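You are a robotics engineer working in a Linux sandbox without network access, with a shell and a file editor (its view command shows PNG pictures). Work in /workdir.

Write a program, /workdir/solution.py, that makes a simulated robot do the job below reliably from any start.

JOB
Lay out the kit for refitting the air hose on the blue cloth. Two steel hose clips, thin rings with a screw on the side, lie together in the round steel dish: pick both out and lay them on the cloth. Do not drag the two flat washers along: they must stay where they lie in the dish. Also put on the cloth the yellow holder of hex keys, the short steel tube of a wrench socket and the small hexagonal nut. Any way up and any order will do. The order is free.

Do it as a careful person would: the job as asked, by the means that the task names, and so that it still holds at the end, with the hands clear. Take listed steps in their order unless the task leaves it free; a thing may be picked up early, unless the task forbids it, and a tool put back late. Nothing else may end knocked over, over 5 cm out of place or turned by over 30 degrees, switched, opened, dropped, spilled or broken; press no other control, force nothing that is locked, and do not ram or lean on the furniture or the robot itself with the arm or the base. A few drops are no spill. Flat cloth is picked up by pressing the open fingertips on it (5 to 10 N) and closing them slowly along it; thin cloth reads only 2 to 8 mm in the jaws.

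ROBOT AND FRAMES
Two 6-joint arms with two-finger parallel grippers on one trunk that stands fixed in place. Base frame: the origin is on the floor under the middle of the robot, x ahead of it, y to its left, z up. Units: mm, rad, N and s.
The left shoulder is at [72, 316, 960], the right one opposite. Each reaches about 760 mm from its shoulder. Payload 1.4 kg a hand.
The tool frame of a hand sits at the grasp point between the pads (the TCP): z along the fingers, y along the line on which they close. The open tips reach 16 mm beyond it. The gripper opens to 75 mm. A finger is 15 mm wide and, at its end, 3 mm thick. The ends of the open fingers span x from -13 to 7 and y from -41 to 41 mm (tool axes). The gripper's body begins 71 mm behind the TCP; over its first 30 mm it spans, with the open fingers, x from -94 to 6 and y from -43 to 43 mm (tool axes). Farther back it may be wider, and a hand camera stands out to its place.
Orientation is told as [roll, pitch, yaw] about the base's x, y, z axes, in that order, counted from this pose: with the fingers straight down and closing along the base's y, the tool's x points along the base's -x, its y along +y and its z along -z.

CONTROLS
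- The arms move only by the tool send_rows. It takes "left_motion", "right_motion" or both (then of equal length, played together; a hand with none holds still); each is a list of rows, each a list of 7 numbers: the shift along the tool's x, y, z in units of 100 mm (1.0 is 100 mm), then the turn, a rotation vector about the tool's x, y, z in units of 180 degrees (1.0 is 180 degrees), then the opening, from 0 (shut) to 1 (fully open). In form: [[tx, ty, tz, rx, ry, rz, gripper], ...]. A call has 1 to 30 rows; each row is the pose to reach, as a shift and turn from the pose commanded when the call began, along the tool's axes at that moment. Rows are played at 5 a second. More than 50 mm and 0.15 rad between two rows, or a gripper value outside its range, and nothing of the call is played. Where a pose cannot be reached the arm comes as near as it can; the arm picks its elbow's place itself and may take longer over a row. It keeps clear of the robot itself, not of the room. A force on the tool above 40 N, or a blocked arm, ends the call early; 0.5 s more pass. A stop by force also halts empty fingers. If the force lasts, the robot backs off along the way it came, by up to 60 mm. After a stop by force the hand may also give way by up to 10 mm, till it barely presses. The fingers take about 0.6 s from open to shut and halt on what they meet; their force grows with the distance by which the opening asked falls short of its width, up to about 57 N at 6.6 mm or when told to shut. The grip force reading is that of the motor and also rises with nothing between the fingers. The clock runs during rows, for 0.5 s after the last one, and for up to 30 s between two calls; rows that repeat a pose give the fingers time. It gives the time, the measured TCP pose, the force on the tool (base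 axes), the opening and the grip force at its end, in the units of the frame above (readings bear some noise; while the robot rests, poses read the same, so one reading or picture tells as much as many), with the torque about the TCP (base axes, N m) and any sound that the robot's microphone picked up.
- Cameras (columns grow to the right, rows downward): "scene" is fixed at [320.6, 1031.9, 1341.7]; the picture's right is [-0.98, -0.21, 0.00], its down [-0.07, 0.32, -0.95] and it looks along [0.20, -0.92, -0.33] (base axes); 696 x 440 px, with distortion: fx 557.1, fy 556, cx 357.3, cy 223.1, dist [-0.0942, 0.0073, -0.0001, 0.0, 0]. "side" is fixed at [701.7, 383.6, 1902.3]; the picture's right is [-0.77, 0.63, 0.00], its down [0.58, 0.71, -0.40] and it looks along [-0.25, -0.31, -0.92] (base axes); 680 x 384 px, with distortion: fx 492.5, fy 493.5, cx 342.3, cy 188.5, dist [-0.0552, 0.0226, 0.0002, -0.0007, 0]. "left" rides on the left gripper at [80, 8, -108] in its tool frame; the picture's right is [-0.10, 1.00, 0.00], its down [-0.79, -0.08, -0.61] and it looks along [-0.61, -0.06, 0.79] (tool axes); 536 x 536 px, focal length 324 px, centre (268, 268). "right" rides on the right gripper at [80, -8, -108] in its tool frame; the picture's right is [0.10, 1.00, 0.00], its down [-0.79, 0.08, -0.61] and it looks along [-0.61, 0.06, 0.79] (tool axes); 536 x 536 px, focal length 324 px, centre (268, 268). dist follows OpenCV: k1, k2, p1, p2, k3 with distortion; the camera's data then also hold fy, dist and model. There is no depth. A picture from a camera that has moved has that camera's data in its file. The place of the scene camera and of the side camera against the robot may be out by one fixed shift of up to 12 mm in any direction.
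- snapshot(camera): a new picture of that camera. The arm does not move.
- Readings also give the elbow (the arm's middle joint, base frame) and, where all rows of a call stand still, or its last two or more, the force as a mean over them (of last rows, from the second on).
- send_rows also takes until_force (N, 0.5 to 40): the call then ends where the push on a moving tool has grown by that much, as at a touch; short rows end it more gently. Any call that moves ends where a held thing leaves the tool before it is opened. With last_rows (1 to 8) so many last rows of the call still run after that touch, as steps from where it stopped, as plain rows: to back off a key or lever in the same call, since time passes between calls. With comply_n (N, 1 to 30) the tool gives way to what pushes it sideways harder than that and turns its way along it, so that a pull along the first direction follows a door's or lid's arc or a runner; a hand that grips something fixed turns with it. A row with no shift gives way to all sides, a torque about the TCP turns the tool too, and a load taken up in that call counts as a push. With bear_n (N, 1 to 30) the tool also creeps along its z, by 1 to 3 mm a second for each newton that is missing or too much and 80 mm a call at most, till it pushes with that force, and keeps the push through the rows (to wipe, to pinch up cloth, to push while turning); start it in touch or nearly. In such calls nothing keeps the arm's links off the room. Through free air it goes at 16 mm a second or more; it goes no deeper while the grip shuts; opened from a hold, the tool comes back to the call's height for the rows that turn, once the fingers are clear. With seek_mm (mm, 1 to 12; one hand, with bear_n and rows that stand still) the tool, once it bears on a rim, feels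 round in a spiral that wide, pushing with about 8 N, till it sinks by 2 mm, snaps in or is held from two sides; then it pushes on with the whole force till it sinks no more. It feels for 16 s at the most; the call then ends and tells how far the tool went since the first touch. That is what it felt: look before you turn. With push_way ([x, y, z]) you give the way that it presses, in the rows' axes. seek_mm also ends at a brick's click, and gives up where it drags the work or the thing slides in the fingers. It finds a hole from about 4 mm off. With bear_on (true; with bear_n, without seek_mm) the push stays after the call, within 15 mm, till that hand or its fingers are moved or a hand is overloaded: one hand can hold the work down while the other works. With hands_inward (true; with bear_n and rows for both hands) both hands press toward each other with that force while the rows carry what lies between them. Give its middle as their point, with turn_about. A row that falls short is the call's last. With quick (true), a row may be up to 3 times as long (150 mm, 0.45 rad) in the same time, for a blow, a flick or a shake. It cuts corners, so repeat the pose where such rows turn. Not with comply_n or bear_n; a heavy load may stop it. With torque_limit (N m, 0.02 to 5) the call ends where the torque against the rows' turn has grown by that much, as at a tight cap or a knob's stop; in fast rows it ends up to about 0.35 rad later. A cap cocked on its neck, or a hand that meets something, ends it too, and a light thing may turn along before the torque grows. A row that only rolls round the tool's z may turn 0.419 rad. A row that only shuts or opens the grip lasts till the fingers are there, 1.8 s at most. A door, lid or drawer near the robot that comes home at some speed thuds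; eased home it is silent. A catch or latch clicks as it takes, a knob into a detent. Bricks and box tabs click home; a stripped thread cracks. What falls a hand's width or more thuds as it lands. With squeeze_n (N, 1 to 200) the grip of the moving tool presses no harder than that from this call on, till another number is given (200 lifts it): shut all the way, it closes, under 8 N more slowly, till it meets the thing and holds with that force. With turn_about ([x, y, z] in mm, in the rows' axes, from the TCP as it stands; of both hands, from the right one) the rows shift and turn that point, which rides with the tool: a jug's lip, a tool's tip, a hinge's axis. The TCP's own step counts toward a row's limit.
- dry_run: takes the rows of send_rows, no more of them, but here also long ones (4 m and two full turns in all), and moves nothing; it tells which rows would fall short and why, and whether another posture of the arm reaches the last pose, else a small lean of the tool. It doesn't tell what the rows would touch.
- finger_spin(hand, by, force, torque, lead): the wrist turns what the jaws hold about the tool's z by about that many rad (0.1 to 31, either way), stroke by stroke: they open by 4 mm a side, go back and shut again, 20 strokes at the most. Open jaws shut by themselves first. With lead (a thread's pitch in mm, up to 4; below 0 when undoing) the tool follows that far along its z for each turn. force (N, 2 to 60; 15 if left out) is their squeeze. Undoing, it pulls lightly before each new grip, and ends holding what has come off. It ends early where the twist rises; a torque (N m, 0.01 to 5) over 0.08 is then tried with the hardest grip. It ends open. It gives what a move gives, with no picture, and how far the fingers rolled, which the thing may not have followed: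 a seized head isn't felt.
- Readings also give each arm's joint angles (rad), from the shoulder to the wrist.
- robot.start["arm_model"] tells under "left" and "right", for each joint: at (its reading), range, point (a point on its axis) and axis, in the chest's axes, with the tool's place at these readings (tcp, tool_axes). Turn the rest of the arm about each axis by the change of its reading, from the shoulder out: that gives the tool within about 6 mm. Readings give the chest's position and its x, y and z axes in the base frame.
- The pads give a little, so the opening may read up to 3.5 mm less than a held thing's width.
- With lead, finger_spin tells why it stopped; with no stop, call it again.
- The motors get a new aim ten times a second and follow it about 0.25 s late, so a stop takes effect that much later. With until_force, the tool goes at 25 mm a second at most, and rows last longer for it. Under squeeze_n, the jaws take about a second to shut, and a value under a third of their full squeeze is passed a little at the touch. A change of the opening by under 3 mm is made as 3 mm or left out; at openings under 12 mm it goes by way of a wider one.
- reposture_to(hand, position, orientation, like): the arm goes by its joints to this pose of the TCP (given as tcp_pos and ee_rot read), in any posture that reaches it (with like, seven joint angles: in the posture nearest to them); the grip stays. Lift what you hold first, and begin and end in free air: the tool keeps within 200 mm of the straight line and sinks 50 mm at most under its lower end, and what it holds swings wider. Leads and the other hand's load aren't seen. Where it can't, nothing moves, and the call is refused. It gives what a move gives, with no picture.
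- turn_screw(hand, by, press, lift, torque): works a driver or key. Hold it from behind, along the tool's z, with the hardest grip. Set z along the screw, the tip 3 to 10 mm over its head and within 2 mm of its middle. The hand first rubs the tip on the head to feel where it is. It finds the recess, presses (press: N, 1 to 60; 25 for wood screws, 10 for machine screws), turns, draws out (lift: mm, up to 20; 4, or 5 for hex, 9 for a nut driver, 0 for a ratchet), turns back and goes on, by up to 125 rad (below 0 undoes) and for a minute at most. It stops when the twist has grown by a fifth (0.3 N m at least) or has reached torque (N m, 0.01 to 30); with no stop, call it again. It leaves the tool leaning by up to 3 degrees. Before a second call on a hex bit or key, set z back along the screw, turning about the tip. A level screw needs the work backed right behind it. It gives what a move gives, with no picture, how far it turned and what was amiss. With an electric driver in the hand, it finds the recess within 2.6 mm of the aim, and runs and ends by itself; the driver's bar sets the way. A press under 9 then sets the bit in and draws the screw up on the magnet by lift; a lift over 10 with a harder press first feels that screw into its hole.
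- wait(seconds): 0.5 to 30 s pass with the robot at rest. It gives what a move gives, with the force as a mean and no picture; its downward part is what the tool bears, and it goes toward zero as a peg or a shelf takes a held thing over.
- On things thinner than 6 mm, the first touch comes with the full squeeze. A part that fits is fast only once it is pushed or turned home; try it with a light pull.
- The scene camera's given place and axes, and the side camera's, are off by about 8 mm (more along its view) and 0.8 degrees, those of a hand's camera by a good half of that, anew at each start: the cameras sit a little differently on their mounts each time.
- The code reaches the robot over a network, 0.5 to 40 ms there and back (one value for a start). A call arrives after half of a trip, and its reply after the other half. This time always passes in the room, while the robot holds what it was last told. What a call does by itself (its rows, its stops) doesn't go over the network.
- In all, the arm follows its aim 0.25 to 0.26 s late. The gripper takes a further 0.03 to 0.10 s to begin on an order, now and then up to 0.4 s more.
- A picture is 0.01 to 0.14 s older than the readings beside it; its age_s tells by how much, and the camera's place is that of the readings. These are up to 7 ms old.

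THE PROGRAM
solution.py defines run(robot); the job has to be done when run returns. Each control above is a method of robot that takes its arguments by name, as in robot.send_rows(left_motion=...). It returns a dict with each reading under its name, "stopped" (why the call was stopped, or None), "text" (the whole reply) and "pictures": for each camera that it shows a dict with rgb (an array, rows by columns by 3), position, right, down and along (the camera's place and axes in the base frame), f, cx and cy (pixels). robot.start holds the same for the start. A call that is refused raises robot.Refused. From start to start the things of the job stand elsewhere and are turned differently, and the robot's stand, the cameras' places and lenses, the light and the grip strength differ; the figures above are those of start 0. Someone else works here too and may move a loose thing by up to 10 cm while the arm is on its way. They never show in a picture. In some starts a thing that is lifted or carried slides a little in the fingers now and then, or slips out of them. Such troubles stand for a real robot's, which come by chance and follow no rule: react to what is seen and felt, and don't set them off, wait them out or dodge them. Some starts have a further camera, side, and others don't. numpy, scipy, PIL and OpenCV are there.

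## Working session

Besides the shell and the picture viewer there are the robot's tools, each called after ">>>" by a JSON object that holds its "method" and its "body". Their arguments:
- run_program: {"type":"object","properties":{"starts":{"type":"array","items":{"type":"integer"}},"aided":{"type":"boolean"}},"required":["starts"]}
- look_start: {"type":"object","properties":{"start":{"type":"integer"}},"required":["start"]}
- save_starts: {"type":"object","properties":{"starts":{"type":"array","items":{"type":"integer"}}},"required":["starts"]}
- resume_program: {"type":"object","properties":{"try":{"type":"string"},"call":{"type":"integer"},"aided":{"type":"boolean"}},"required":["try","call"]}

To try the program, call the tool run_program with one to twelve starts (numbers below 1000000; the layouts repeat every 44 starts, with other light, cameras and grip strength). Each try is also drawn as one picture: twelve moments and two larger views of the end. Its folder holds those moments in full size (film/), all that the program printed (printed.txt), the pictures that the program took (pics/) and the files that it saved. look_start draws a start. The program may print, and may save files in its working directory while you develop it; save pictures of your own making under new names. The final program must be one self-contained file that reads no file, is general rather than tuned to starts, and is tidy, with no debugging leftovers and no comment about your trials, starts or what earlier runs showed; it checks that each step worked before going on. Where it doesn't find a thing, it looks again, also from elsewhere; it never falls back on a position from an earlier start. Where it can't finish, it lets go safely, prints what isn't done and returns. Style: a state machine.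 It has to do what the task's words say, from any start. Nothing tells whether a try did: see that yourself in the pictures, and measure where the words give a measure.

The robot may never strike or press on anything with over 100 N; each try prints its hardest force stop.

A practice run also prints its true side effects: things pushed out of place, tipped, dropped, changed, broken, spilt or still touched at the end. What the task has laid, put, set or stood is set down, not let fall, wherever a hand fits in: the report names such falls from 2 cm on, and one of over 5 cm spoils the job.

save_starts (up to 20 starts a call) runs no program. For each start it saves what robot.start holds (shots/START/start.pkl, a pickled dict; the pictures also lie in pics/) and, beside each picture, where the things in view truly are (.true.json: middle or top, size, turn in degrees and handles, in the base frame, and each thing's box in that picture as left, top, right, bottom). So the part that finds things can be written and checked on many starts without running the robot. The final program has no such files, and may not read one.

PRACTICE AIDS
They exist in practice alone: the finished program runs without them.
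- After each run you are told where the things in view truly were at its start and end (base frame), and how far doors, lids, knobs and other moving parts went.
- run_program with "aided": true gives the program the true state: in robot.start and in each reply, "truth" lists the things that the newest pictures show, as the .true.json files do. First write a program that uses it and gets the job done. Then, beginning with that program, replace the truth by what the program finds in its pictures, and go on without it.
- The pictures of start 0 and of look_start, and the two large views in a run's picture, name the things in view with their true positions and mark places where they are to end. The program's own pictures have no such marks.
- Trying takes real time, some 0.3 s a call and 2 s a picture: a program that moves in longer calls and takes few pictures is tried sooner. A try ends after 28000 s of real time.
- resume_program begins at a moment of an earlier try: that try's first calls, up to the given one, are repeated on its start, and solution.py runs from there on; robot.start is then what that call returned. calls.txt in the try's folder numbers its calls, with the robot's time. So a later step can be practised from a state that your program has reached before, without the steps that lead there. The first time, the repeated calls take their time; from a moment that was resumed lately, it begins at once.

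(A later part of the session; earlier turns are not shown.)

```bash
cd /workdir && cat src/c_view.py src/d_cloth.py src/e_shapes.py
```

```text
class View:
    """A hand camera's picture, with the place that the arm's present calibration gives it."""

    def __init__(self, arm, picture):
        self.arm, self.rgb, self.width = arm, picture["rgb"], arm.width
        self.focal, self.centre = picture["f"], np.array([picture["cx"], picture["cy"]]) - 0.5
        self.read_tip, self.read_tool = arm.read_pose()
        self.jacobian = arm.jacobian(self.read_tip, self.read_tool)
        self.mount_place = self.read_tool.T @ (picture["position"] - self.read_tip)
        self.mount_axes = self.read_tool.T @ np.array([picture[k] for k in ("right", "down", "along")]).T
        self.locate()

    def locate(self):
        error = self.jacobian @ self.arm.errors
        self.tip, self.tool = self.read_tip + error[:3], turn(error[3:]) @ self.read_tool
        self.place = self.tip + self.tool @ (self.mount_place + self.arm.camera_shift)
        self.axes = self.tool @ self.mount_axes

    def project(self, points):
        local = (points - self.place) @ self.axes
        return local[..., :2] / np.maximum(local[..., 2:], 1.0) * self.focal + self.centre

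    def rays(self, pixels):
        flat = (pixels - self.centre) / self.focal
        return np.concatenate([flat, np.ones_like(flat[..., :1])], -1) @ self.axes.T

    def on_plane(self, pixels, height):
        rays = self.rays(pixels)
        return self.place + rays * ((height - self.place[2]) / np.minimum(rays[..., 2], -1e-3))[..., None]

    @cached_property
    def clear(self):
        """1 where the hand's own fingers and body do not hide the room."""
        mask = np.ones(self.rgb.shape[:2], np.uint8)
        for side in (-1, 1):
            for part in (FINGER[:2], FINGER[1:]):
                corners = (part.reshape(-1, 3) + [0, self.width / 2, 0]) * [1, side, 1]
                pixels = self.project(self.tip + corners @ self.tool.T)
                cv2.fillConvexPoly(mask, cv2.convexHull(np.round(pixels).astype(np.int32)), 0)
        mask[int(self.project(self.tip + self.tool @ FINGER[-1, 0])[1]):] = 0
        return cv2.erode(mask, np.ones((7, 7), np.uint8), borderValue=0)

    @property
    def hues(self):
        """How blue and how yellow each pixel is, with the bench taken as grey."""
        red, green, blue = cv2.split(cv2.GaussianBlur(self.rgb / self.arm.white, (0, 0), 0.8).astype(np.float32))
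        return (blue - red) / (blue + red + 40), (np.minimum(red, green) - blue) / (np.minimum(red, green) + blue + 40)

    @cached_property
    def slope(self):
        """The brightness gradient as complex numbers, in units of what counts as a clear edge."""
        grey = np.log(cv2.GaussianBlur(self.rgb.mean(2, dtype=np.float32), (0, 0), 0.8) + 30)
        slope = (cv2.Scharr(grey, -1, 1, 0) + 1j * cv2.Scharr(grey, -1, 0, 1)) / 32
        return (slope / (0.01 + 2 * np.median(np.abs(slope[:250]))) * self.clear).astype(np.complex64)

    @lru_cache(maxsize=9)
    def edges(self, blur, thin=False):
        """Per pixel: the edge's direction without sign (doubled angle) and with sign. Thin edges leave out shading."""
        signed = self.slope / np.sqrt(np.abs(self.slope)**2 + 1)
        field = np.dstack([signed**2, signed]).view(np.float32)
        if not thin:
            return cv2.GaussianBlur(field, (0, 0), blur)
        ridges = cv2.Canny(*(np.int16(100 * part) for part in (self.slope.real, self.slope.imag)), 40, 80, L2gradient=True)
        field = cv2.GaussianBlur(field * (ridges[..., None] > 0), (0, 0), blur) * 2.5 * blur
        return field / np.maximum(1, norm(field[..., :2]))[..., None]

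    def without(self, things, shift=0.0):
        """A copy of the view, from a place corrected by shift, that is blind to the edges of those things."""
        view = copy(self)
        view.place, view.clear = self.place + shift, self.clear.copy()
        for thing in things:
            points = thing.place + thing.edges(view.place - thing.place)[:, :3] @ thing.rest.tilt.T
            pieces = np.stack([points[:-1], points[1:]], 1)[norm(np.diff(points, axis=0)) < 8]
            cv2.polylines(view.clear, np.round(view.project(pieces)).astype(np.int32), False, 0, 4)
        view.slope = self.slope * view.clear
        return view

    @cached_property
    def busy(self):
        """How rich in edges the surroundings of each pixel are, 0 to 1."""
        strength = np.abs(self.slope)**2
        return cv2.GaussianBlur(strength / (strength + 4), (0, 0), 5)

    @cached_property
    def spots(self):
        """Pixels at which something stands out from the bench."""
        peaks = (self.busy == cv2.dilate(self.busy, np.ones((15, 15)))) & (self.busy > 0.04)
        return np.argwhere(peaks)[:, ::-1].astype(float)

    def patches(self, mask, least_area):
        """Outlines (pixels) of a mask's patches, each with a flag for the points that no finger or border cuts."""
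        mask = cv2.morphologyEx(mask.astype(np.uint8) & self.clear, cv2.MORPH_OPEN, np.ones((3, 3), np.uint8))
        inner = cv2.erode(self.clear, np.ones((5, 5), np.uint8))
        outlines = [c[:, 0] for c in cv2.findContours(mask, cv2.RETR_EXTERNAL, cv2.CHAIN_APPROX_NONE)[0]
                    if cv2.contourArea(c) >= least_area]
        return [(c.astype(float), inner[c[:, 1], c[:, 0]] > 0) for c in outlines]


def white_point(views):
    """The camera's colour cast, from the bench that fills most of its pictures."""
    pixels = np.vstack([v.rgb[:200:4, ::4].reshape(-1, 3) for v in views]).astype(float)
    pixels = pixels[(pixels.min(1) > 50) & (pixels.max(1) < 240)]
    return np.median(pixels / pixels.mean(1, keepdims=True), axis=0)


def sample(image, pixels):
    """The image's values at sub-pixel places, 0 outside of it."""
    flat = pixels.reshape(-1, 2).astype(np.float32)
    spare = -len(flat) % 1024
    grid = np.pad(flat, ((0, spare), (0, 0))).reshape(-1, 1024, 2)
    values = cv2.remap(image, grid, None, cv2.INTER_LINEAR)
    return values.reshape(-1, *image.shape[2:])[:len(flat)].reshape(*pixels.shape[:-1], *image.shape[2:])


def find_fingertips(views):
    """Pixels of the two open fingers' tips, and how clearly they stand out (0 to 1)."""
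    view = views[0]
    grey = np.percentile([v.rgb.mean(2) for v in views], 70, axis=0).astype(np.float32)
    grey = np.log(cv2.GaussianBlur(grey, (0, 0), 0.7) + 10)
    tips, scores = [], []
    for side in (-1, 1):
        outline = np.array([[-12, 0, 0], [0, 0, 0], [0, 2.9, 0], [1, 6, -20]]) + [0, view.width / 2, 0]
        outline = view.project(view.tip + (outline * [1, side, 1]) @ view.tool.T)
        spots, normals = [], []
        for a, b, count in zip(outline, outline[1:], (10, 6, 12)):
            spots += list(np.linspace(a, b, count))
            normals += [np.array([b[1] - a[1], a[0] - b[0]]) / norm(b - a) * side] * count
        shifts = np.stack(np.meshgrid(*[np.arange(-24, 24, 0.34)] * 2), -1).reshape(-1, 1, 2)
        step = sample(grey, spots + 1.2 * np.array(normals) + shifts) - sample(grey, spots - 1.2 * np.array(normals) + shifts)
        score = np.tanh(step / 0.8).mean(1)
        tips.append(outline[1:3].mean(0) + shifts[score.argmax(), 0])
        scores.append(score.max())
    return np.array(tips), min(scores)


def camera_shift(view, tips):
    """How far the camera truly sits from its given place on the hand (tool axes), told by the fingertips."""
    rays = view.rays(tips) @ view.tool
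    ranges = np.linalg.lstsq(np.c_[-rays[0], rays[1]], [0, view.width + 2.9, 0], rcond=None)[0]
    return -(rays * ranges[:, None]).mean(0) - view.mount_place


CLOTH_SIDE, CLOTH_TOP = 200.0, 2.0
ERROR_SIZES = np.r_[3, 3, 3, rad([1, 1.5, 2, 3, 3, 3])]


def cloth_corners(cloth):
    """Corners of the cloth at [x, y, yaw]."""
    centre = np.array([cloth[0], cloth[1], BENCH_Z + CLOTH_TOP])
    return centre + heading(cloth[2] + rad([45, 135, 225, 315])) * CLOTH_SIDE / np.sqrt(2)


def cloth_margin(cloth, points):
    """How far each set of points stays inside the cloth's edges."""
    local = (points[..., :2] - cloth[:2]) @ turn(UP * cloth[2])[:2, :2]
    return CLOTH_SIDE / 2 - np.abs(local).max((-1, -2))


def cloth_outline(view):
    """The free border (pixels) of the largest light blue patch that could be the cloth, and its bounding rectangle."""
    best, best_area = None, 5000
    for outline, free in view.patches(view.hues[0] > 0.12, 1200):
        points = view.on_plane(outline, BENCH_Z).astype(np.float32)[:, :2].copy()
        centre, size, yaw = cv2.minAreaRect(points)
        area = cv2.contourArea(points)
        if area > best_area and max(size) < 2.2 * CLOTH_SIDE and 380 < centre[0] < 900 and free.sum() > 60:
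            best, best_area = (outline[free][::6], np.r_[centre, rad(yaw)], area * free.mean()**2), area
    return best


def inside_by(view, pixels, corners):
    """How many pixels each of the pixels lies inside the picture of a convex polygon."""
    local = (corners - view.place) @ view.axes
    normals = np.cross(local, np.roll(local, -1, 0))
    normals *= (np.sign(normals @ local.mean(0)) / norm(normals[:, :2]))[:, None]
    return (np.c_[pixels - view.centre, np.full(len(pixels), view.focal)] @ normals.T).min(1)


def robust_fit(misfit, start, prior=lambda x: x, scales=(30, 6, 1.5)):
    """Least squares on misfits in pixels, which heeds the large ones less and less."""
    x = np.array(start, float)
    for scale in scales:
        def residuals(x):
            miss = misfit(x)
            return np.r_[np.sign(miss) * np.sqrt(np.log1p((miss / scale)**2)) * scale / 3, prior(x)]
        x = least_squares(residuals, x, max_nfev=25).x
    return x, np.median(np.abs(misfit(x)))


def calibrate(arms, views):
    """Fits the arms' reading errors so that all views show one flat square cloth. Returns that cloth."""
    seen = [(view, *found) for view in views if (found := cloth_outline(view))]
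    if not seen:
        return None
    first = max(seen, key=lambda s: s[3])[2]
    seen = [(view, pixels) for view, pixels, box, _ in seen if norm(box[:2] - first[:2]) < CLOTH_SIDE]

    def apply(x):
        for k, arm in enumerate(arms):
            arm.errors = x[3 + 9 * k:12 + 9 * k] * ERROR_SIZES
        return first + x[:3] * [40, 40, 0.3]

    def misfit(x):
        corners = cloth_corners(apply(x))
        for view in views:
            view.locate()
        return np.concatenate([inside_by(view, pixels, corners) + 0.5 for view, pixels in seen])

    def prior(x):
        return np.r_[x, np.ravel([view.tip[:2] - view.read_tip[:2] for view in views]) / 12]

    x, miss = robust_fit(misfit, np.zeros(3 + 9 * len(arms)), prior)
    misfit(x)
    return apply(x) if miss < 3 else None


def refit_cloth(view, cloth):
    """The cloth as one more view shows it, near where it was or else wherever it now lies."""
    found = cloth_outline(view)
    if found is None:
        return cloth
    size = np.array([10, 10, 0.05])
    for first in (cloth, found[1]):
        x, miss = robust_fit(lambda x: inside_by(view, found[0], cloth_corners(first + x * size)) + 0.5, np.zeros(3))
        if miss < 4:
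            return first + x * size
    return cloth


def arc(radius, height, count, first=0.0, sweep=2 * np.pi, dark_inside=False):
    """Edge samples [point, tangent, dark on the left] along a level circle."""
    angles = first + sweep * (np.arange(count) + 0.5) / count
    return np.c_[radius * heading(angles) + UP * height, heading(angles + np.pi / 2), np.full(count, dark_inside)]


def line(a, b, count, dark_inside=False):
    points = a + (b - a) * (np.arange(count)[:, None] + 0.5) / count
    return np.c_[points, np.tile([*(b - a) / norm(b - a), dark_inside], (count, 1))]


def tube(radius, low, high, eye):
    """The edges of an upright cylinder that are seen from the eye."""
    toward = np.arctan2(eye[1], eye[0])
    half = np.arccos(min(1.0, radius / norm(eye[:2])))
    sides = [line(radius * heading(toward + a) + UP * low, radius * heading(toward + a) + UP * high, 10) for a in (-half, half)]
    ends = [arc(radius, z, 20) if open_to_view else arc(radius, z, 10, toward - half, 2 * half)
            for z, open_to_view in ((low, eye[2] < low), (high, eye[2] > high))]
    return np.vstack(sides + ends)


def match(view, edges, axes, places, blur, thin=False):
    """How well (0 to 1) the picture shows a shape's edges of six directions, at each of some neighbouring places."""
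    middle = places[len(places) // 2]
    samples = edges((view.place - middle) @ axes)
    points = samples[:, :3] @ axes.T
    ahead = points + 0.1 * samples[:, 3:6] @ axes.T
    normals = (view.project(middle + ahead) - view.project(middle + points)) @ [1j, -1]
    normals /= np.abs(normals) + 1e-9
    wanted = np.where(samples[:, 6:] > 0, np.c_[0 * normals, normals], np.c_[normals**2, 0 * normals]).view(float)
    shares = np.cos(np.angle(normals)[:, None] - rad(np.arange(0, 180, 30)))**4
    pixels = view.project(places[:, None] + points)
    found = sample(view.edges(blur, thin), pixels).reshape(len(places), -1) @ (wanted[..., None] * shares[:, None]).reshape(-1, 6)
    return found / np.maximum(sample(view.clear, pixels) @ shares, 0.7 * shares.sum(0))


def steps(reach, step):
    return np.arange(-round(reach / step), round(reach / step) + 1) * step


def grid(reach, step):
    return np.stack(np.meshgrid(steps(reach, step), steps(reach, step)), -1).reshape(-1, 2)


def search(view, edges, tilt, place, reach, yaws, depth):
    """Score, place and yaw of the best match within reach of a place, and within depth of its height.

    The score is that of the least well shown direction, so that a straight edge does not pass for a thing.
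    """
    scale = view.focal / norm(place - view.place)
    rise_per_pixel = (view.place - place)[2] / (scale * norm(edges(view.place - place)[:, :3]).max())
    reach, step = reach * scale, max(1.5, reach * scale / 12)
    while True:
        pixels = view.project(place) + grid(reach, step)
        places = np.vstack([view.on_plane(pixels, place[2] + rise) for rise in steps(depth, step * rise_per_pixel)])
        blur = 2.5 if step > 2.5 else 1.3 if step > 0.9 else 0.7
        scores = np.array([match(view, edges, turn(UP * yaw) @ tilt, places, blur) for yaw in yaws])
        k, n = np.unravel_index(scores.mean(2).argmax(), scores.shape[:2])
        if step < 0.4:
            return scores[k, n].min(), places[n], yaws[k]
        if len(yaws) > 1:
            yaws = yaws[k] + (yaws[1] - yaws[0]) * np.array([-0.5, 0, 0.5])
        place, reach, depth, step = places[n], step, min(depth, step * rise_per_pixel), step / 2


def search_leaning(views, edges, feet):
    """Score, place and tilt of the ring that best fits all the views, as it stands or leans on one of the feet."""
    def best(slants, places, blur):
        table = []
        for tilt in turn(np.c_[slants, np.zeros(len(slants))]):
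            facing = np.array([np.minimum(1, np.abs((v.place - places) @ tilt[:, 2]) / norm(v.place - places) / 0.4) for v in views])
            found = np.array([match(view, edges, tilt, places, blur, True).mean(1) for view in views])
            table.append((facing * found).sum(0) / np.maximum(facing.sum(0), 2.2))
        k, n = np.unravel_index(np.argmax(table), (len(slants), len(places)))
        return table[k][n], places[n], slants[k]

    def refined(guess):
        for step, blur in ((1.5, 3.0), (0.8, 1.3), (0.5, 1.3)):
            guess = best(guess[2] + grid(1, 1) * step / 12, guess[1] + np.array(list(product(steps(2, 1), repeat=3))) * step, blur)
        return guess

    reach, guesses = norm(edges(UP)[:, :2]).max(), []
    for slant in grid(rad(90), rad(18)):
        if norm(slant) < rad(95):
            heights = reach * np.sin(norm(slant)) + 5 * np.cos(norm(slant)) + np.array([1, 5, 9])
            for part in np.array_split(feet, 3):
                guesses.append(best(slant[None], np.vstack([part + UP * height for height in heights]), 3.0))
    score, place, slant = max(map(refined, sorted(guesses, key=lambda guess: -guess[0])[:40]), key=lambda guess: guess[0])
    return score, place, slant
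```

```bash
cd /workdir && cat src/f_things.py src/g_plan.py
```

```text
STANDING, LYING = np.eye(3), turn([0, np.pi / 2, 0])
ANY_YAW = rad(np.arange(0, 360, 10))
TOPPLED_DOUBT = 0.08
Rest = namedtuple("Rest", "tilt middle yaws")
Wall = namedtuple("Wall", "a b inner outer top")


class Thing:
    """A thing as last seen: its middle, its yaw, the side it rests on and how well the picture matched."""
    name, rests, radius = "", (), 0.0
    sure, reach, depth_error = 0.5, 12.0, 8.0
    opening, held_width, slack, nudge, rolls = 0.0, (0.0, 0.0), 4.0, 0.0, (0.0,)

    def __init__(self, score, place, yaw, rest):
        self.score, self.place, self.yaw, self.rest = score, np.array(place, float), yaw, rest

    @classmethod
    def find(cls, view, foot, reach, depth=0.0, rests=None):
        """The best match near a point of the surface that the thing would rest on."""
        return max((cls.fit(view, foot, reach, depth, rest) for rest in rests or cls.rests), key=lambda thing: thing.score)

    @classmethod
    def fit(cls, view, foot, reach, depth, rest):
        score, place, yaw = search(view, cls.edges, rest.tilt, foot + UP * rest.middle, reach, rest.yaws, depth)
        return cls(score - TOPPLED_DOUBT * (rest is not cls.rests[0]), place, yaw, rest)

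    @classmethod
    def hints(cls, view):
        """Pixels near which the thing may be."""
        return view.spots

    @property
    def foot(self):
        return self.place - UP * self.rest.middle

    @property
    def top(self):
        return self.place[2] + self.rest.middle

    @property
    def upright(self):
        return self.rest is self.rests[0]

    def moved(self, shift, spin=0.0):
        return type(self)(self.score, self.place + shift, self.yaw + spin, self.rest)

    def lies_like(self, other):
        return norm(self.place - other.place) < 35

    def walls(self):
        """The room it takes: from inner to outer around the line from a to b, up to top."""
        return [Wall(self.place, self.place, -np.inf, self.radius, self.top)]

    def outline(self):
        """Points all round its foot."""
        points = np.vstack([end + heading(ANY_YAW[::3]) * wall.outer for wall in self.walls()[:2] for end in wall[:2]])
        points[:, 2] = self.foot[2]
        return points

    def grips(self):
        """Ways to take it: the point between the fingers (from its middle), the hand's yaw and a cost."""
        return [(np.zeros(3), self.yaw + yaw, 0.0) for yaw in self.grip_yaws()]

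    def gripped(self, hand_yaw):
        """The thing as it lies once the fingers have shut on it."""
        return self


class Nut(Thing):
    name, radius = "hexagonal nut", 10.0
    rests = (Rest(STANDING, 4.0, rad([0, 20, 40])),
             Rest(LYING @ turn(UP * rad(30)), 8.3, rad(np.arange(0, 360, 20))))
    sure, depth_error = 0.32, 12.0
    opening, held_width = 42.0, (4.0, 22.0)

    @staticmethod
    def edges(eye):
        corners = heading(rad(np.arange(0, 420, 60))) * 9.8
        facing = dot(heading(rad(np.arange(30, 390, 60))), eye) > 8 + 0.1 * norm(eye)
        edges = [arc(4, 3.9 * np.sign(eye[2]), 14, dark_inside=eye[2] > 0)]
        for a, b, front, before in zip(corners, corners[1:], facing, np.roll(facing, 1)):
            edges += [line(a + UP * z, b + UP * z, 4) for z in (-3.3, 3.3) if front or z * eye[2] > 0]
            edges += [line(a - UP * 3.3, a + UP * 3.3, 2)] * bool(front or before)
        return np.vstack(edges)

    def grip_yaws(self):
        return ANY_YAW[::6] if self.upright else ANY_YAW[::9]


class Socket(Thing):
    name, radius = "wrench socket", 14.0
    rests = (Rest(STANDING, 14.0, (0.0,)), Rest(LYING, 9.1, rad(np.arange(0, 360, 15))))
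    sure, depth_error = 0.24, 10.0
    opening, held_width = 44.0, (12.0, 32.0)

    @staticmethod
    def edges(eye):
        groove = arc(9.1, -4.1, 8, np.arctan2(eye[1], eye[0]) - 1.2, 2.4)
        mouth = [arc(6.6, 14, 14, dark_inside=True)] if eye[2] > 14 else []
        return np.vstack([tube(9.1, -14.1, 13.4, eye), groove, *mouth])

    def walls(self):
        along = heading(self.yaw) * (0 if self.upright else 7)
        return [Wall(self.place - along, self.place + along, -np.inf, 10.0, self.top)]

    def grip_yaws(self):
        return ANY_YAW if self.upright else ANY_YAW[::9]


class Clip(Thing):
    """Its middle is the ring's, and its yaw points to the screw. One that has fallen may lean or stand on edge."""
    name, radius, ring = "hose clip", 29.0, 20.1
    rests = (Rest(STANDING, 6.0, (0.0,)),)
    sure, reach, depth_error = 0.3, 26.0, 6.5
    held_width, nudge = (0.3, 14.0), 2.5

    @classmethod
    def edges(cls, eye):
        return np.vstack([arc(cls.ring, 4.5, 44), arc(cls.ring, -5, 30)])

    @classmethod
    def find_leaning(cls, views, feet):
        """The best match of any tilt. Till its screw is seen, that is taken to be on the low side."""
        score, place, slant = search_leaning(views, lambda eye: cls.edges(eye)[::2], feet)
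        if norm(slant) < rad(10):
            return cls(score, place, 0.0, cls.rests[0])
        rest = Rest(turn([*slant, 0]), place[2] - feet[norm(feet - place).argmin(), 2], (0.0,))
        return cls(score, place, np.arctan2(-slant[0], slant[1]), rest)

    @property
    def steepness(self):
        return norm(self.rest.tilt[:2, 2])

    @property
    def opening(self):
        return 17.0 + 15.0 * self.steepness

    def around(self, angle):
        """Directions in the ring's plane."""
        return heading(angle) @ self.rest.tilt.T

    def find_screw(self, view, walls):
        """Turns the clip toward the strongest contrast beside its ring that other things do not account for."""
        screw = np.array([[x, y, z] for x in (24, 26, 28) for y in range(-8, 11, 3) for z in (-2, 1.5, 5)])
        pixels = view.project(self.place + screw @ turn(np.outer(-ANY_YAW, UP)) @ self.rest.tilt.T)
        strength = np.abs(view.slope)
        contrast = sample(strength / (strength + 10), pixels)
        behind = np.stack([view.on_plane(pixels, self.foot[2] + height) for height in (0.5, 2.5, 5, 8)], -2)
        contrast = np.where(gap(behind, walls) < 1.5, np.minimum(contrast, np.median(contrast)), contrast)
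        self.yaw = ANY_YAW[contrast.mean(1).argmax()]

    def walls(self):
        middle, along = self.place + self.around(self.yaw) * 24, self.around(self.yaw + np.pi / 2) * 11
        screw = Wall(middle - along, middle + along, -np.inf, 5.0, middle[2] + abs(along[2]) + 6)
        if self.upright:
            return [Wall(self.place, self.place, self.ring - 1, self.ring + 1, self.top), screw]
        across = self.rest.tilt[:, 2] * 5
        band = [Wall(point - across, point + across, -np.inf, 1.0, point[2] + abs(across[2]))
                for point in self.place + self.around(ANY_YAW) * self.ring]
        return [Wall(self.place, self.place, -np.inf, self.ring + 1, self.top), screw, *band]

    def grips(self):
        """The ring's wall is pinched, with one finger inside; a leaning ring also by its edges, or high up."""
        if self.upright:
            return [(heading(yaw + side) * (self.ring - 1), yaw, 0.0) for yaw in ANY_YAW for side in (-np.pi / 2, np.pi / 2)]
        grips = []
        for angle, half, skew in product(ANY_YAW[::2], (0, np.pi), steps(30, 15)):
            point, tangent = self.around(angle) * self.ring, self.around(angle + np.pi / 2 + half)
            yaw, cost = np.arctan2(tangent[1], tangent[0]) + rad(skew), (skew / 15)**2 + 6 * tangent[2]**2
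            grips.append((point * [1, 1, 0], yaw, cost))
            if (height := point[2] + self.rest.middle - 11) > 8:
                grips.append((np.r_[point[:2], height], yaw, cost + 3))
        return grips


class Washer(Thing):
    name, radius = "washer", 12.0
    rests = (Rest(STANDING, 1.5, (0.0,)),)
    sure = 0.36

    @staticmethod
    def edges(eye):
        return np.vstack([arc(11.8, 1.3, 24), arc(6.2, 1.3, 14)])


class Dish(Thing):
    name, radius, floor_radius, floor_height = "steel dish", 76.0, 62.7, 14.0
    rests = (Rest(STANDING, 21.0, (0.0,)),)
    sure, reach = 0.36, 45.0

    @classmethod
    def edges(cls, eye):
        far_side = np.arctan2(eye[1], eye[0]) + rad(65)
        return np.vstack([arc(74, 20, 72), arc(cls.floor_radius, cls.floor_height - 21, 48, far_side, rad(230))])

    @property
    def floor(self):
        return self.foot + UP * self.floor_height

    def holds(self, place):
        return norm((place - self.place)[:2]) < self.floor_radius

    def floor_points(self):
        return [self.floor + [x, y, 0] for x, y in grid(45, 15) if np.hypot(x, y) < 52]

    def walls(self):
        return [Wall(self.place, self.place, self.floor_radius + 3 * k, self.radius, self.top - 9 * (2 - k)) for k in range(3)]


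class Holder(Thing):
    name, radius = "holder of hex keys", 55.0
    rests = (Rest(STANDING, 14.0, ()), Rest(turn([np.pi / 2, 0, 0]), 18.0, ()))
    sure, reach, depth_error = 0.33, 20.0, 14.0
    opening, held_width, slack = 62.0, (22.0, 54.0), 15.0
    rolls = rad([0, -10, 10, -18, 18, -25, 25])
    corners = np.array([[x, y, z] for x in (-52, 52) for y in (-18, 18) for z in (-13.5, 13.5)])

    @staticmethod
    def yellow(view):
        return view.patches(view.hues[1] > 0.16, 30)

    @classmethod
    def hints(cls, view):
        return [outline.mean(0) for outline, _ in cls.yellow(view) if len(outline) > 60]

    @classmethod
    def find(cls, view, foot, reach, depth=0.0, rests=None):
        """Fits a box to the yellow near that point: both must reach equally far in every direction of the picture."""
        patches = [(outline, free) for outline, free in cls.yellow(view)
                   if norm(view.on_plane(outline.mean(0), foot[2] + 14) - foot) < reach + cls.radius]
        if not patches:
            return cls(0.0, foot, 0.0, cls.rests[0])
        pixels, free = (np.concatenate(part) for part in zip(*patches))
        ways = heading(ANY_YAW)[:, :2].T
        extent = (pixels @ ways).max(0)
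        whole = ~((pixels[~free] @ ways) > extent - 3).any(0)

        def fitted(rest, yaw):
            def holder(x):
                place = view.on_plane(pixels.mean(0), foot[2] + rest.middle + x[3] * depth) + [x[0], x[1], 0]
                return cls(0.0, place, x[2], rest)

            def misfit(x):
                box = holder(x).place + cls.corners @ (turn(UP * x[2]) @ rest.tilt).T
                beyond = (view.project(box) @ ways).max(0) - extent - 0.5
                return np.where(whole, beyond, np.minimum(beyond, 0))

            x = least_squares(lambda x: np.r_[misfit(x), 3 * x[3]], [0, 0, yaw, 0], loss="soft_l1", max_nfev=30).x
            found = holder(x)
            miss = np.abs(misfit(x)).mean() * norm(found.place - view.place) / view.focal
            found.score = min(1.0, whole.mean() / 0.6) / (1 + miss / 2)
            return found

        return max((fitted(rest, yaw) for rest in rests or cls.rests for yaw in rad([0, 45, 90, 135])),
                   key=lambda thing: thing.score + TOPPLED_DOUBT * thing.upright)

    def lies_like(self, other):
        return super().lies_like(other) and abs(np.sin(self.yaw - other.yaw)) < 0.25

    def walls(self):
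        along = heading(self.yaw) * 40
        return [Wall(self.place - along, self.place + along, -np.inf, 18.5 if self.upright else 15.0, self.top)]

    def grips(self):
        return [(heading(self.yaw) * along, self.yaw + half + rad(skew), (along / 14)**2 + (skew / 10)**2)
                for along in steps(30, 10) for half in (0, np.pi) for skew in steps(14, 7)]

    def gripped(self, hand_yaw):
        return self.moved(0.0, hand_yaw - self.yaw)


LEANS = rad(np.arange(14, 51, 3))
HOVER, TOUCH_GAP, DRAG_LENGTH = 45.0, 2.5, 70.0
CARRY_HEIGHTS = np.arange(28.0, 90.0, 4.0)
BETWEEN_ARMS, RELAY_COST = np.array([450.0, 0.0, 0.0]), 9.0
Grip = namedtuple("Grip", "offset yaw lean roll")
Plan = namedtuple("Plan", "cost arm grip spot drag")


def hand_points(opening):
    """Points on the fingers and on the camera, in tool axes from the fingertips."""
    levels = np.array([0, 7, 14, 22, 33, 44, 55, 72])
    depths, thicknesses = (np.interp(levels, -FINGER[:, 3, 2], size) for size in (FINGER[:, 3, 0], FINGER[:, 3, 1]))
    fingers = [[x * depth, side * (opening / 2 + y * thickness), -level]
               for level, depth, thickness in zip(levels, depths, thicknesses)
               for x in (0, 0.5, 1) for y in (0, 1) for side in (-1, 1)]
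    box = np.array([[x, y, z] for x in (-18, 18) for y in (-26, -9, 9, 26) for z in (0, -24)])
    return np.vstack([fingers, CAMERA + box @ turn([0, -CAMERA_TILT, 0]).T])


def hand_at(poses, opening):
    return poses[:, None, :3] + hand_points(opening) @ np.swapaxes(hand_axes(*poses[:, 3:].T), 1, 2)


def riding(points, pose, poses):
    """Where points that the hand holds at one pose come to be at others, if only its place and yaw change."""
    return poses[:, None, :3] + (points - pose[:3]) @ np.swapaxes(turn(np.outer(poses[:, 3] - pose[3], UP)), 1, 2)


def gap(points, walls):
    """The least distance between the walls and each set of points."""
    least = np.full(points.shape[:-2], 100.0)
    for a, b, inner, outer, top in walls:
        span, away = (b - a)[:2], points[..., :2] - a[:2]
        distance = norm(away - np.clip(away @ span / (span @ span + 1e-9), 0, 1)[..., None] * span)
        least = np.minimum(least, np.maximum(np.maximum(inner - distance, distance - outer), points[..., 2] - top).min(-1))
    return least


def shortfall(value, wanted, least):
    """A cost that grows from 0 to 4 as a value drops from wanted to least, and is endless below that."""
    return np.where(value < least, np.inf, 4 * (np.maximum(wanted - value, 0) / (wanted - least))**2)


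def off_bearing(arm, place, yaw):
    return (yaw - arm.bearing(place) + np.pi) % (2 * np.pi) - np.pi


def lean_cost(lean):
    return ((lean - rad(20)) / rad(10))**2


def pose_costs(arm, poses, opening, walls, least_bend):
    """How hard it is for the arm to come down to each pose; a nearly straight elbow makes it sway."""
    if not len(poses):
        return np.zeros(0)
    costs = shortfall(arm.bend_at(poses), rad(52), least_bend) + 0.5 * off_bearing(arm, poses[:, :3], poses[:, 3])**2
    costs[arm.bend_at(poses + [0, 0, HOVER, 0, 0, 0]) < least_bend - rad(10)] = np.inf
    able = np.isfinite(costs)
    if able.any():
        costs[able] += 2 * shortfall(gap(hand_at(poses[able], opening), walls), 14, 2)
    return costs


def grip_pose(arm, thing, grip):
    """The pose in which the lower fingertip is on the surface and the pads are at the grip's point."""
    tip = thing.foot + grip.offset - heading(grip.yaw) * (9 - 11.5 * grip.lean)
    tip[2] += TOUCH_GAP + abs(np.sin(grip.roll)) * np.cos(grip.lean) * (thing.opening / 2 + 3)
    return np.r_[tip, arm.bearing(tip) + off_bearing(arm, tip, grip.yaw), grip.lean, grip.roll]


def way_out(thing, walls):
    """A small shift that takes the thing away from its nearest neighbours."""
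    ways = heading(ANY_YAW)
    return thing.nudge * ways[gap(thing.outline() + 5 * ways[:, None], walls).argmax()]


def best_grip(arm, thing, lean, walls):
    """The fingers are set off a little, so that in closing they draw the thing away from its neighbours."""
    aside = way_out(thing, walls)
    options = [(Grip(offset + aside, yaw, lean, roll), cost + (roll / rad(12))**2)
               for offset, yaw, cost in thing.grips() for roll in thing.rolls]
    poses = np.array([grip_pose(arm, thing, grip) for grip, _ in options])
    costs = pose_costs(arm, poses, thing.opening, walls + thing.walls()[1:], rad(30)) + [cost for _, cost in options]
    return costs.min(), options[costs.argmin()][0]


def best_spot(arms, thing, grip, area, walls):
    """A pose that suits the arms and lays the thing well inside a cloth-sized area, apart from other things."""
    start = grip_pose(arms[0], thing, grip)
    tips = grid(CLOTH_SIDE / 2, 10) @ turn(UP * area[2]).T[:2] + [*area[:2], BENCH_Z + CLOTH_TOP]
    poses = np.vstack([np.c_[tips, arms[0].bearing(tips) + swing, np.tile([grip.lean, 0], (len(tips), 1))]
                       for swing in rad(np.arange(-60, 61, 15))])
    outlines = riding(thing.gripped(grip.yaw).outline(), np.r_[start[:2], thing.foot[2], start[3:]], poses)
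    costs = shortfall(cloth_margin(area, outlines), 26, 8) + norm(poses[:, :2] - start[:2]) / 150
    able = np.isfinite(costs)
    costs[able] += shortfall(gap(outlines[able], walls), 24, 7)
    for arm in arms:
        able = np.isfinite(costs)
        costs[able] += pose_costs(arm, poses[able], thing.opening, walls, rad(37))
    return costs.min(), poses[costs.argmin()]


def best_plan(arms, thing, cloth, walls, partners):
    """The easiest way to take the thing and lay it down with one lean of the hand, or None.

    It goes to the cloth; where that is a long stretch, it first goes to a place that all the partners reach.
    """
    best = Plan(np.inf, None, None, None, False)
    far_off = cloth_margin(BETWEEN_ARMS, thing.place[None]) < 0
    for relay in (False, True)[:1 + far_off]:
        for arm in arms:
            others = [other for other in partners if relay and other is not arm]
            for lean in LEANS:
                cost, grip = best_grip(arm, thing, lean, walls)
                cost += lean_cost(lean) + RELAY_COST * relay
                if cost < best.cost:
                    more, spot = best_spot([arm, *others], thing, grip, BETWEEN_ARMS if relay else cloth, walls)
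                    best = min(best, Plan(cost + more, arm, grip, spot, False), key=lambda plan: plan.cost)
    return best if best.arm else None


def best_drag(arms, thing, cloth, walls):
    """The easiest way to set the shut fingers on top of a long thing and draw it nearer, or None."""
    best = Plan(np.inf, None, None, None, True)
    for arm in arms:
        yaw = arm.bearing(thing.place)
        for swerve in rad([0, -25, 25, -50, 50]):
            shift = -heading(yaw + swerve) * DRAG_LENGTH
            swept = np.vstack([thing.outline() + shift * share for share in (0.5, 1)])
            if gap(swept, walls) < 5 or cloth_margin(cloth, swept[:, None]).max() > -5:
                continue
            for lean, along in product(LEANS + rad(9), steps(40, 20)):
                grip = Grip(heading(thing.yaw) * along + UP * 2 * thing.rest.middle, yaw, lean, 0.0)
                poses = grip_pose(arm, thing, grip) + np.outer([0, 1], np.r_[shift, 0, 0, 0])
                cost = pose_costs(arm, poses, 0, walls, rad(26)).sum() + lean_cost(lean) / 2 + (along / 25)**2 + 9 * swerve**2
                best = min(best, Plan(cost, arm, grip, poses[1], True), key=lambda plan: plan.cost)
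    return best if best.arm else None


def carry_path(arm, thing, start, goal, walls):
    """Waypoints that keep the held thing low, and lead round other things rather than over them."""
    best_cost, best = np.inf, None
    share = np.linspace(0, 1, 17)[:, None]
    aside = np.r_[np.cross(UP, goal[:3] - start[:3]) / (norm((goal - start)[:2]) + 1), 0, 0, 0]
    for bulge in steps(150, 30):
        poses = start + (goal - start) * share + aside * bulge * np.sin(np.pi * share)
        points = np.concatenate([hand_at(poses, thing.opening), riding(thing.outline(), start, poses)], axis=1)
        blocked = np.array([gap(points + UP * height, walls) < 16 for height in CARRY_HEIGHTS[:-1]])
        heights = np.pad(CARRY_HEIGHTS[blocked.sum(0)], 1, mode="edge")
        poses[:, 2] += np.max([heights[:-2], heights[1:-1], heights[2:]], axis=0)
        beyond = arm.bend_at(poses) < rad(22)
        cost = poses[:, 2].max() + norm(np.diff(poses[:, :2], axis=0)).sum() / 8 + 100 * beyond.sum()
        if cost < best_cost:
            best_cost, best = cost, poses
    return best
```

```bash
cd /workdir && cat src/h_job.py
```

```text
KIT = (Holder, Clip, Clip, Socket, Nut)
MAX_PICKS, MAX_SEARCHES = 7, 5
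CLOSE, WIDE = 220.0, 320.0
SIDES = (-0.8, 0.8, 0.0)
LEANING_SURE = 0.32
EXPECTED = 0.7  # the share of a sure match that is enough for a thing that was seen there before


class Item:
    """One piece of the kit, and what is known of it."""

    def __init__(self, kind):
        self.kind = kind
        self.seen = None
        self.last_place = None
        self.leads = []
        self.picks = self.searches = 0
        self.missed = self.upset = False

    def lose(self, place):
        self.seen, self.last_place, self.leads, self.searches = None, place, [place], 0


class Job:
    """The state machine: each state is a method that returns the next one."""

    def __init__(self, robot):
        self.robot = robot
        self.arms = [Arm(robot, "left"), Arm(robot, "right")]
        self.arm = None
        self.views, self.surveys = [], 0
        self.cloth = self.dish = self.dish_arm = None
        self.washers, self.first_washers = [], []
        self.items = [Item(kind) for kind in KIT]
        self.item = self.plan = self.target = self.held_at = self.eye = None
        self.corrections, self.felt = 0, False

    # What is known of the bench

    def others(self, item=None):
        things = [self.dish, *self.washers, *(other.seen for other in self.items if other is not item)]
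        return [thing for thing in things if thing]

    def walls(self, item=None):
        return [wall for thing in self.others(item) for wall in thing.walls()]

    def in_dish(self, place):
        return self.dish is not None and self.dish.holds(place)

    def support(self, place):
        """The point of the dish's floor, the cloth or the bench under a place."""
        if self.in_dish(place):
            return np.r_[place[:2], self.dish.floor[2]]
        return np.r_[place[:2], BENCH_Z + CLOTH_TOP * (cloth_margin(self.cloth, place[None]) > 0)]

    def laid(self, item):
        return item.seen is not None and cloth_margin(self.cloth, item.seen.outline()) > 2

    # Looking

    def use(self, arm):
        if self.arm not in (None, arm):
            self.arm.park()
        self.arm = arm

    def snapshot(self):
        return View(self.arm, self.robot.snapshot(camera=self.arm.side)["pictures"][self.arm.side])

    def look_at(self, place, distance, swing=0.0, lean=rad(20), arm=None):
        self.use(arm or min(self.arms, key=lambda arm: norm((place - arm.base)[:2]) - 30 * (arm is self.arm)))
        self.arm.opening = FULL_OPENING
        self.arm.move(self.arm.view_pose(place, distance, lean, swing))
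        return self.snapshot()

    def sweep(self):
        """Pictures of the whole bench from both hands, from other places each time."""
        aside = rad((0, 18, -18)[self.surveys % 3])
        self.surveys += 1
        self.views = []
        for arm in self.arms:
            for radius, lean, bearings in ((380, 20, (38, -2, -42)), (580, 30, (-35, -2, 30))):
                for bearing in rad(bearings) * arm.outward + aside:
                    place = np.r_[(arm.base + heading(bearing) * radius)[:2], BENCH_Z]
                    self.views.append(self.look_at(place, WIDE + 10, -aside, rad(lean), arm))

    def explained(self, thing, view, others):
        """Whether a match is really one of the other things."""
        sight = thing.place + (view.place - thing.place) * np.linspace(0, 45, 24)[:, None] / (view.place - thing.place)[2]
        for other in others:
            apart = norm((thing.place - other.place)[:2])
            if isinstance(other, Dish) and isinstance(thing, (Clip, Washer)):
                continue
            if apart < 0.55 * (thing.radius + other.radius) or gap(sight, other.walls()) < 0 and thing.radius < 20:
                return True
            if isinstance(other, Dish) and apart < other.radius:
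                return True
        return False

    def sightings(self, kind, views, others, any_rest=False, feet=None):
        """Places at which the views show something like that kind of thing, the likeliest first."""
        found = []
        for view in views:
            hinted = [self.support(view.on_plane(pixel, BENCH_Z + kind.rests[0].middle)) for pixel in kind.hints(view)]
            for foot in hinted if feet is None else feet:
                if foot[0] > 280 and norm(foot - view.place) < 560 and min(norm(foot - a.base) for a in self.arms) < 700:
                    thing = kind.find(view, foot, kind.reach if feet is None else 8, rests=None if any_rest else kind.rests[:1])
                    if thing.score > 0.6 * kind.sure and not self.explained(thing, view, others):
                        around = view.project(thing.place + heading(ANY_YAW) * (thing.radius + 22))
                        found.append((thing.score - 0.5 * sample(view.busy, around).mean() * (feet is None), thing))
        distinct = []
        for _, thing in sorted(found, key=lambda entry: -entry[0]):
            if all(norm((thing.place - other.place)[:2]) > 1.1 * kind.radius for other in distinct):
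                distinct.append(thing)
        return distinct

    def inspect_dish(self, place, arm=None, swing=0.0):
        """Looks closely at the dish, and finds its washers. Returns the view, or None if the dish is not there."""
        view = self.look_at(place, CLOSE, swing, arm=arm)
        dish = Dish.find(view, np.r_[place[:2], BENCH_Z], 30, 14)
        if dish.score < Dish.sure:
            return None
        for item in self.items:
            if item.seen and self.in_dish(item.seen.place):
                item.seen = item.seen.moved(dish.place - self.dish.place)
        known = [washer.moved(dish.place - self.dish.place) for washer in self.washers]
        found = [washer for washer in self.sightings(Washer, [view], [], feet=dish.floor_points())[:2] if washer.score > washer.sure]
        self.dish, self.washers = dish, max(found, known, key=len)
        return view

    def revisit_dish(self, arm=None, swing=0.0):
        """The same for the known dish, which may have been moved."""
        view = self.inspect_dish(self.dish.floor, arm, swing)
        if view is None:
            for lead in self.sightings(Dish, [self.look_at(self.dish.floor, WIDE, arm=arm)], [])[:2]:
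                view = view or self.inspect_dish(lead.foot, arm, swing)
        return view

    def confirm(self, item, place, arm=None):
        """Looks closely at a place, and notes the item as seen if it is there."""
        may_lean = item.kind is Clip and item.upset
        if not self.in_dish(place):
            found = self.recognise(item, self.look_at(place, CLOSE, arm=arm), place)
            return found or may_lean and self.study(item, place, arm)
        if may_lean:
            return self.study(item, place, arm)
        offset = place - self.dish.floor
        view = self.revisit_dish(arm)
        return view is not None and self.recognise(item, view, self.dish.floor + offset)

    def study(self, item, place, arm):
        """Looks from three sides for the clips in the dish or near a place, however they lean."""
        if inside := self.in_dish(place):
            looks = [(view, self.dish.place) for swing in SIDES if (view := self.revisit_dish(arm, swing))]
            views = [view.without([self.dish, *self.washers], self.dish.place - seen_at) for view, seen_at in looks]
            place, reach = self.dish.floor, self.dish.floor_radius
        else:
            views, reach = [self.look_at(place, CLOSE, swing, arm=arm) for swing in SIDES], 45.0
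        feet = np.array([self.support(place + [x, y, 0]) for x, y in grid(reach, 4) if np.hypot(x, y) < reach])
        clips = [other for other in self.items if other.kind is Clip and (
            other is item or other.seen and norm((other.seen.place - place)[:2]) < reach + 20 * (not inside))]
        rings = []
        while len(views) > 1 and len(rings) < len(clips):
            ring = Clip.find_leaning([view.without(rings) for view in views], feet)
            if ring.score < LEANING_SURE:
                break
            rings.append(ring)
        if len(rings) < len(clips):
            clips.remove(item)
        for clip, ring in zip(clips, sorted(rings, key=lambda ring: -ring.top)):
            clip.seen, clip.upset = ring, not ring.upright
        for clip in clips[:len(rings)]:
            if clip.seen.steepness < 0.7:
                clip.seen.find_screw(views[-1], self.walls(clip))
        return item in clips

    def recognise(self, item, view, place):
        rests = item.kind.rests if item.picks or item.searches > 1 else item.kind.rests[:1]
        thing = item.kind.find(view, self.support(place), 10 if self.in_dish(place) else 22, rests=rests)
        if thing.score < thing.sure * (EXPECTED if item.seen else 1) or self.explained(thing, view, self.others(item)):
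            return False
        if item.kind is Clip:
            thing.find_screw(view, self.walls(item))
        item.seen = thing
        return True

    def track(self, depth):
        """Finds the target again from where the hand is; False if it has gone."""
        view, old = self.snapshot(), self.target
        foot, reach = old.foot, 14
        if self.in_dish(self.item.seen.place):
            from_dish = self.item.seen.foot - self.dish.foot
            foot, reach, depth = Dish.find(view, foot - from_dish, reach, depth).foot + from_dish, 6, 0
        leaning = isinstance(old, Clip) and not old.upright
        new = old.moved(foot - old.foot) if leaning else old.find(view, foot, reach, depth, [old.rest])
        if new.score < EXPECTED * old.sure or not new.lies_like(old):
            return False
        self.target, self.eye = old.moved(new.place - old.place), view.place
        return True

    def plan_with(self, arms):
        """The holder is first drawn nearer if it lies beyond a grip, or if a tilted grip has missed it."""
        item, walls = self.item, self.walls(self.item)
        plan = best_plan(arms, item.seen, self.cloth, walls, self.arms)
        if item.kind is Holder and (plan is None or item.missed and plan.grip.roll):
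            return best_drag(arms, item.seen, self.cloth, walls) or plan
        return plan

    def grip_pose(self, height=0.0):
        return grip_pose(self.arm, self.target, self.plan.grip) + [0, 0, height, 0, 0, 0]

    def holding(self):
        least, most = self.target.held_width
        return least < self.arm.width < most

    def lower(self, place):
        """Lowers the held item until it rests; a touch well above the surface has to be felt twice."""
        resting = place + UP * (self.held_at[2] - self.target.foot[2])
        self.arm.feel_down(resting, patience=2.5)
        if self.holding() and self.arm.pose[2] > resting[2] + 10:
            self.arm.feel_down(resting, patience=2.5)
        if self.arm.pose[2] < place[2] + 3 * TOUCH_GAP:
            self.arm.ease_off()

    def withdraw(self):
        self.arm.rise(36)
        self.arm.shift(hand_axes(*self.arm.aim[3:]) @ [0, 0, -60])

    # The states

    def start(self):
        for arm in self.arms:
            arm.shift([-8, 0, 110])
            arm.park()
        return self.find_cloth

    def find_cloth(self):
        """Surveys the bench, and calibrates cameras and arms on the fingertips and the cloth."""
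        self.sweep()
        for arm in self.arms:
            own = [view for view in self.views if view.arm is arm]
            tips, clearness = find_fingertips(own)
            arm.white = white_point(own)
            if clearness > 0.3 and not arm.camera_shift.any():
                arm.camera_shift = camera_shift(own[0], tips)
        self.cloth = calibrate(self.arms, self.views)
        if self.cloth is not None:
            middle = np.r_[self.cloth[:2], BENCH_Z]
            for arm in reversed(self.arms):
                if norm(middle - arm.base) < 800:
                    self.views += [self.look_at(middle, distance, 0.0, rad(25), arm) for distance in (WIDE + 10, 250)]
            self.cloth = calibrate(self.arms, self.views)
        if self.cloth is None:
            return self.find_cloth if self.surveys < 3 else self.finish
        return self.find_dish

    def find_dish(self):
        for lead in self.sightings(Dish, self.views, [])[:3]:
            view = self.inspect_dish(lead.foot)
            if view:
                self.first_washers = [washer.foot - self.dish.foot for washer in self.washers]
                self.dish_arm = self.arm
                rings = self.sightings(Clip, [view], self.washers, feet=self.dish.floor_points())
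                for item, ring in zip([item for item in self.items if item.kind is Clip], rings):
                    item.leads = [ring.foot]
                return self.choose
        if self.surveys >= 3:
            return self.choose
        self.sweep()
        return self.find_dish

    def choose(self):
        """Takes up the next item: first those to be found, then those to be brought to the cloth."""
        for self.item in self.items:
            if self.item.seen is None and self.item.searches <= MAX_SEARCHES:
                return self.search
        for self.item in self.items:
            if self.item.seen and not self.laid(self.item) and self.item.picks < MAX_PICKS:
                if plan := self.plan_with(self.arms):
                    self.use(plan.arm)
                    return self.prepare
        return self.finish

    def search(self):
        """Follows up the leads to an item; without any, looks for new ones, first nearby and then everywhere."""
        item = self.item
        if item.leads:
            self.confirm(item, item.leads.pop(0))
            return self.choose
        item.searches += 1
        if item.searches > MAX_SEARCHES:
            return self.choose
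        if item.last_place is not None and item.searches <= 2:
            swings = (0,) if item.searches == 1 else (-0.7, 0.7)
            views = [self.look_at(item.last_place, WIDE, swing) for swing in swings]
        else:
            if item.searches > 1:
                self.sweep()
            views = self.views
        found = self.sightings(item.kind, views, self.others(item), any_rest=item.picks > 0 or item.searches > 1)
        item.leads, item.upset = [thing.foot for thing in found[:3] if not self.in_dish(thing.foot)], True
        if item.kind is Clip and self.dish:
            item.leads.insert(sum(thing.score > 1.3 * thing.sure for thing in found[:1]), self.dish.floor)
        return self.search

    def prepare(self):
        """Sees the item afresh with the hand that is to take it, and plans the move."""
        item = self.item
        item.picks += 1
        if not self.confirm(item, item.seen.foot, self.arm):
            item.lose(item.seen.foot)
            return self.choose
        self.plan = self.plan_with([self.arm])
        self.target, self.corrections, self.felt = item.seen, 0, False
        return self.approach if self.plan else self.choose

    def approach(self):
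        """Turns the hand as planned, well short of the item, and looks again."""
        self.arm.opening = 0.0 if self.plan.drag else self.target.opening
        pose = self.grip_pose(HOVER)
        pose[:3] += hand_axes(*pose[3:]) @ [0, 0, -55]
        return self.hover if self.arm.move(pose) and self.track(16) else self.retreat

    def hover(self):
        """Brings the open fingers over the item, until a new picture agrees."""
        self.corrections += 1
        if self.corrections > 5 or not (self.arm.move(self.grip_pose(HOVER), step=10) and self.track(0 if self.felt else 8)):
            return self.retreat
        return self.descend if norm((self.grip_pose() - self.arm.pose)[:2]) < 8 else self.hover

    def descend(self):
        """Feels for the surface beside the item. Its height tells how far off the item really was in the last picture."""
        arm, expected = self.arm, self.grip_pose()
        aloft = self.plan.grip.offset[2] > 0 and not self.plan.drag
        touched = arm.feel_down(expected[:3], patience=6, deepest=0 if aloft else 20)
        if not (touched or aloft) or arm.pose[2] - expected[2] > self.target.depth_error:
            return self.retreat
        if self.plan.drag:
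            return self.drag
        if not aloft:
            sight = self.target.place - self.eye
            self.target, self.felt = self.target.moved(sight * (arm.pose[2] - expected[2]) / sight[2]), True
        along, across, _ = (self.grip_pose() - arm.pose)[:3] @ turn(UP * expected[3])
        if abs(along) < self.target.slack and abs(across) < self.target.opening / 4:
            return self.grip
        arm.rise(30)
        return self.hover

    def drag(self):
        shift = (self.plan.spot - grip_pose(self.arm, self.item.seen, self.plan.grip))[:3]
        self.arm.shift(shift - UP * 4, step=8)
        self.target, self.item.missed = self.target.moved(shift), False
        return self.retreat

    def grip(self):
        arm = self.arm
        if cloth_margin(self.cloth, arm.pose[None]) > -self.target.opening / 2:
            arm.ease_off()
        arm.shut()
        self.held_at = arm.pose
        self.target = self.target.gripped(self.held_at[3])
        self.item.missed = not self.holding()
        self.item.upset |= self.item.missed
        return self.let_go if self.item.missed else self.lift

    def lift(self):
        aside = 1.6 * way_out(self.item.seen, self.walls(self.item))
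        return self.carry if self.arm.rise(CARRY_HEIGHTS[0], aside) and self.holding() else self.put_back

    def carry(self):
        arm = self.arm
        spot = self.plan.spot + np.r_[UP * (self.held_at[2] - self.target.foot[2]), 0, 0, 0]
        path = carry_path(arm, self.target, self.held_at, spot, self.walls(self.item))
        path[:, 2] += max(0.0, (arm.aim - arm.pose)[2])
        return self.set_down if arm.move(*path, step=15) and self.holding() else self.put_back

    def set_down(self):
        self.lower(self.plan.spot[:3])
        return self.let_go

    def put_back(self):
        """After a mishap: whatever the fingers still hold is lowered before they open."""
        self.item.upset = True
        if self.holding():
            self.lower(self.support(self.arm.pose[:3]))
        return self.let_go

    def let_go(self):
        pose = self.arm.pose
        self.arm.set_opening(self.target.opening)
        self.item.lose(self.support(riding(self.target.place[None], self.held_at, pose[None])[0, 0]))
        self.withdraw()
        return self.check_cloth

    def retreat(self):
        self.item.upset = True
        self.item.lose(self.support(self.target.place))
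        self.withdraw()
        return self.choose

    def check_cloth(self):
        """Looks at the cloth and at all that should lie on it."""
        laid = [item for item in self.items if self.laid(item)]
        view = self.look_at(np.r_[self.cloth[:2], BENCH_Z], 280)
        self.cloth = refit_cloth(view, self.cloth)
        for item in laid:
            if not self.recognise(item, view, item.seen.foot):
                item.lose(item.seen.foot)
        return self.choose

    def finish(self):
        """Checks the washers, takes the hands away and tells what is not done."""
        unseen = self.first_washers
        for swing in reversed(SIDES):
            if unseen and (view := self.revisit_dish(self.dish_arm, swing)):
                unseen = [at for at in unseen if Washer.find(view, self.dish.foot + at, 8).score < 0.8 * Washer.sure]
        if unseen:
            print("Not done: a washer is not seen where it lay in the dish.")
        self.use(None)
        if self.cloth is None:
            print("Not done: the cloth was not found, so nothing was moved.")
            return None
        for item in self.items:
            if not self.laid(item):
                print(f"Not done: a {item.kind.name}", "is not on the cloth." if item.seen else "was not found.")
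        return None


def run(robot):
    job = Job(robot)
    state = job.start
    while state:
        state = state()
```

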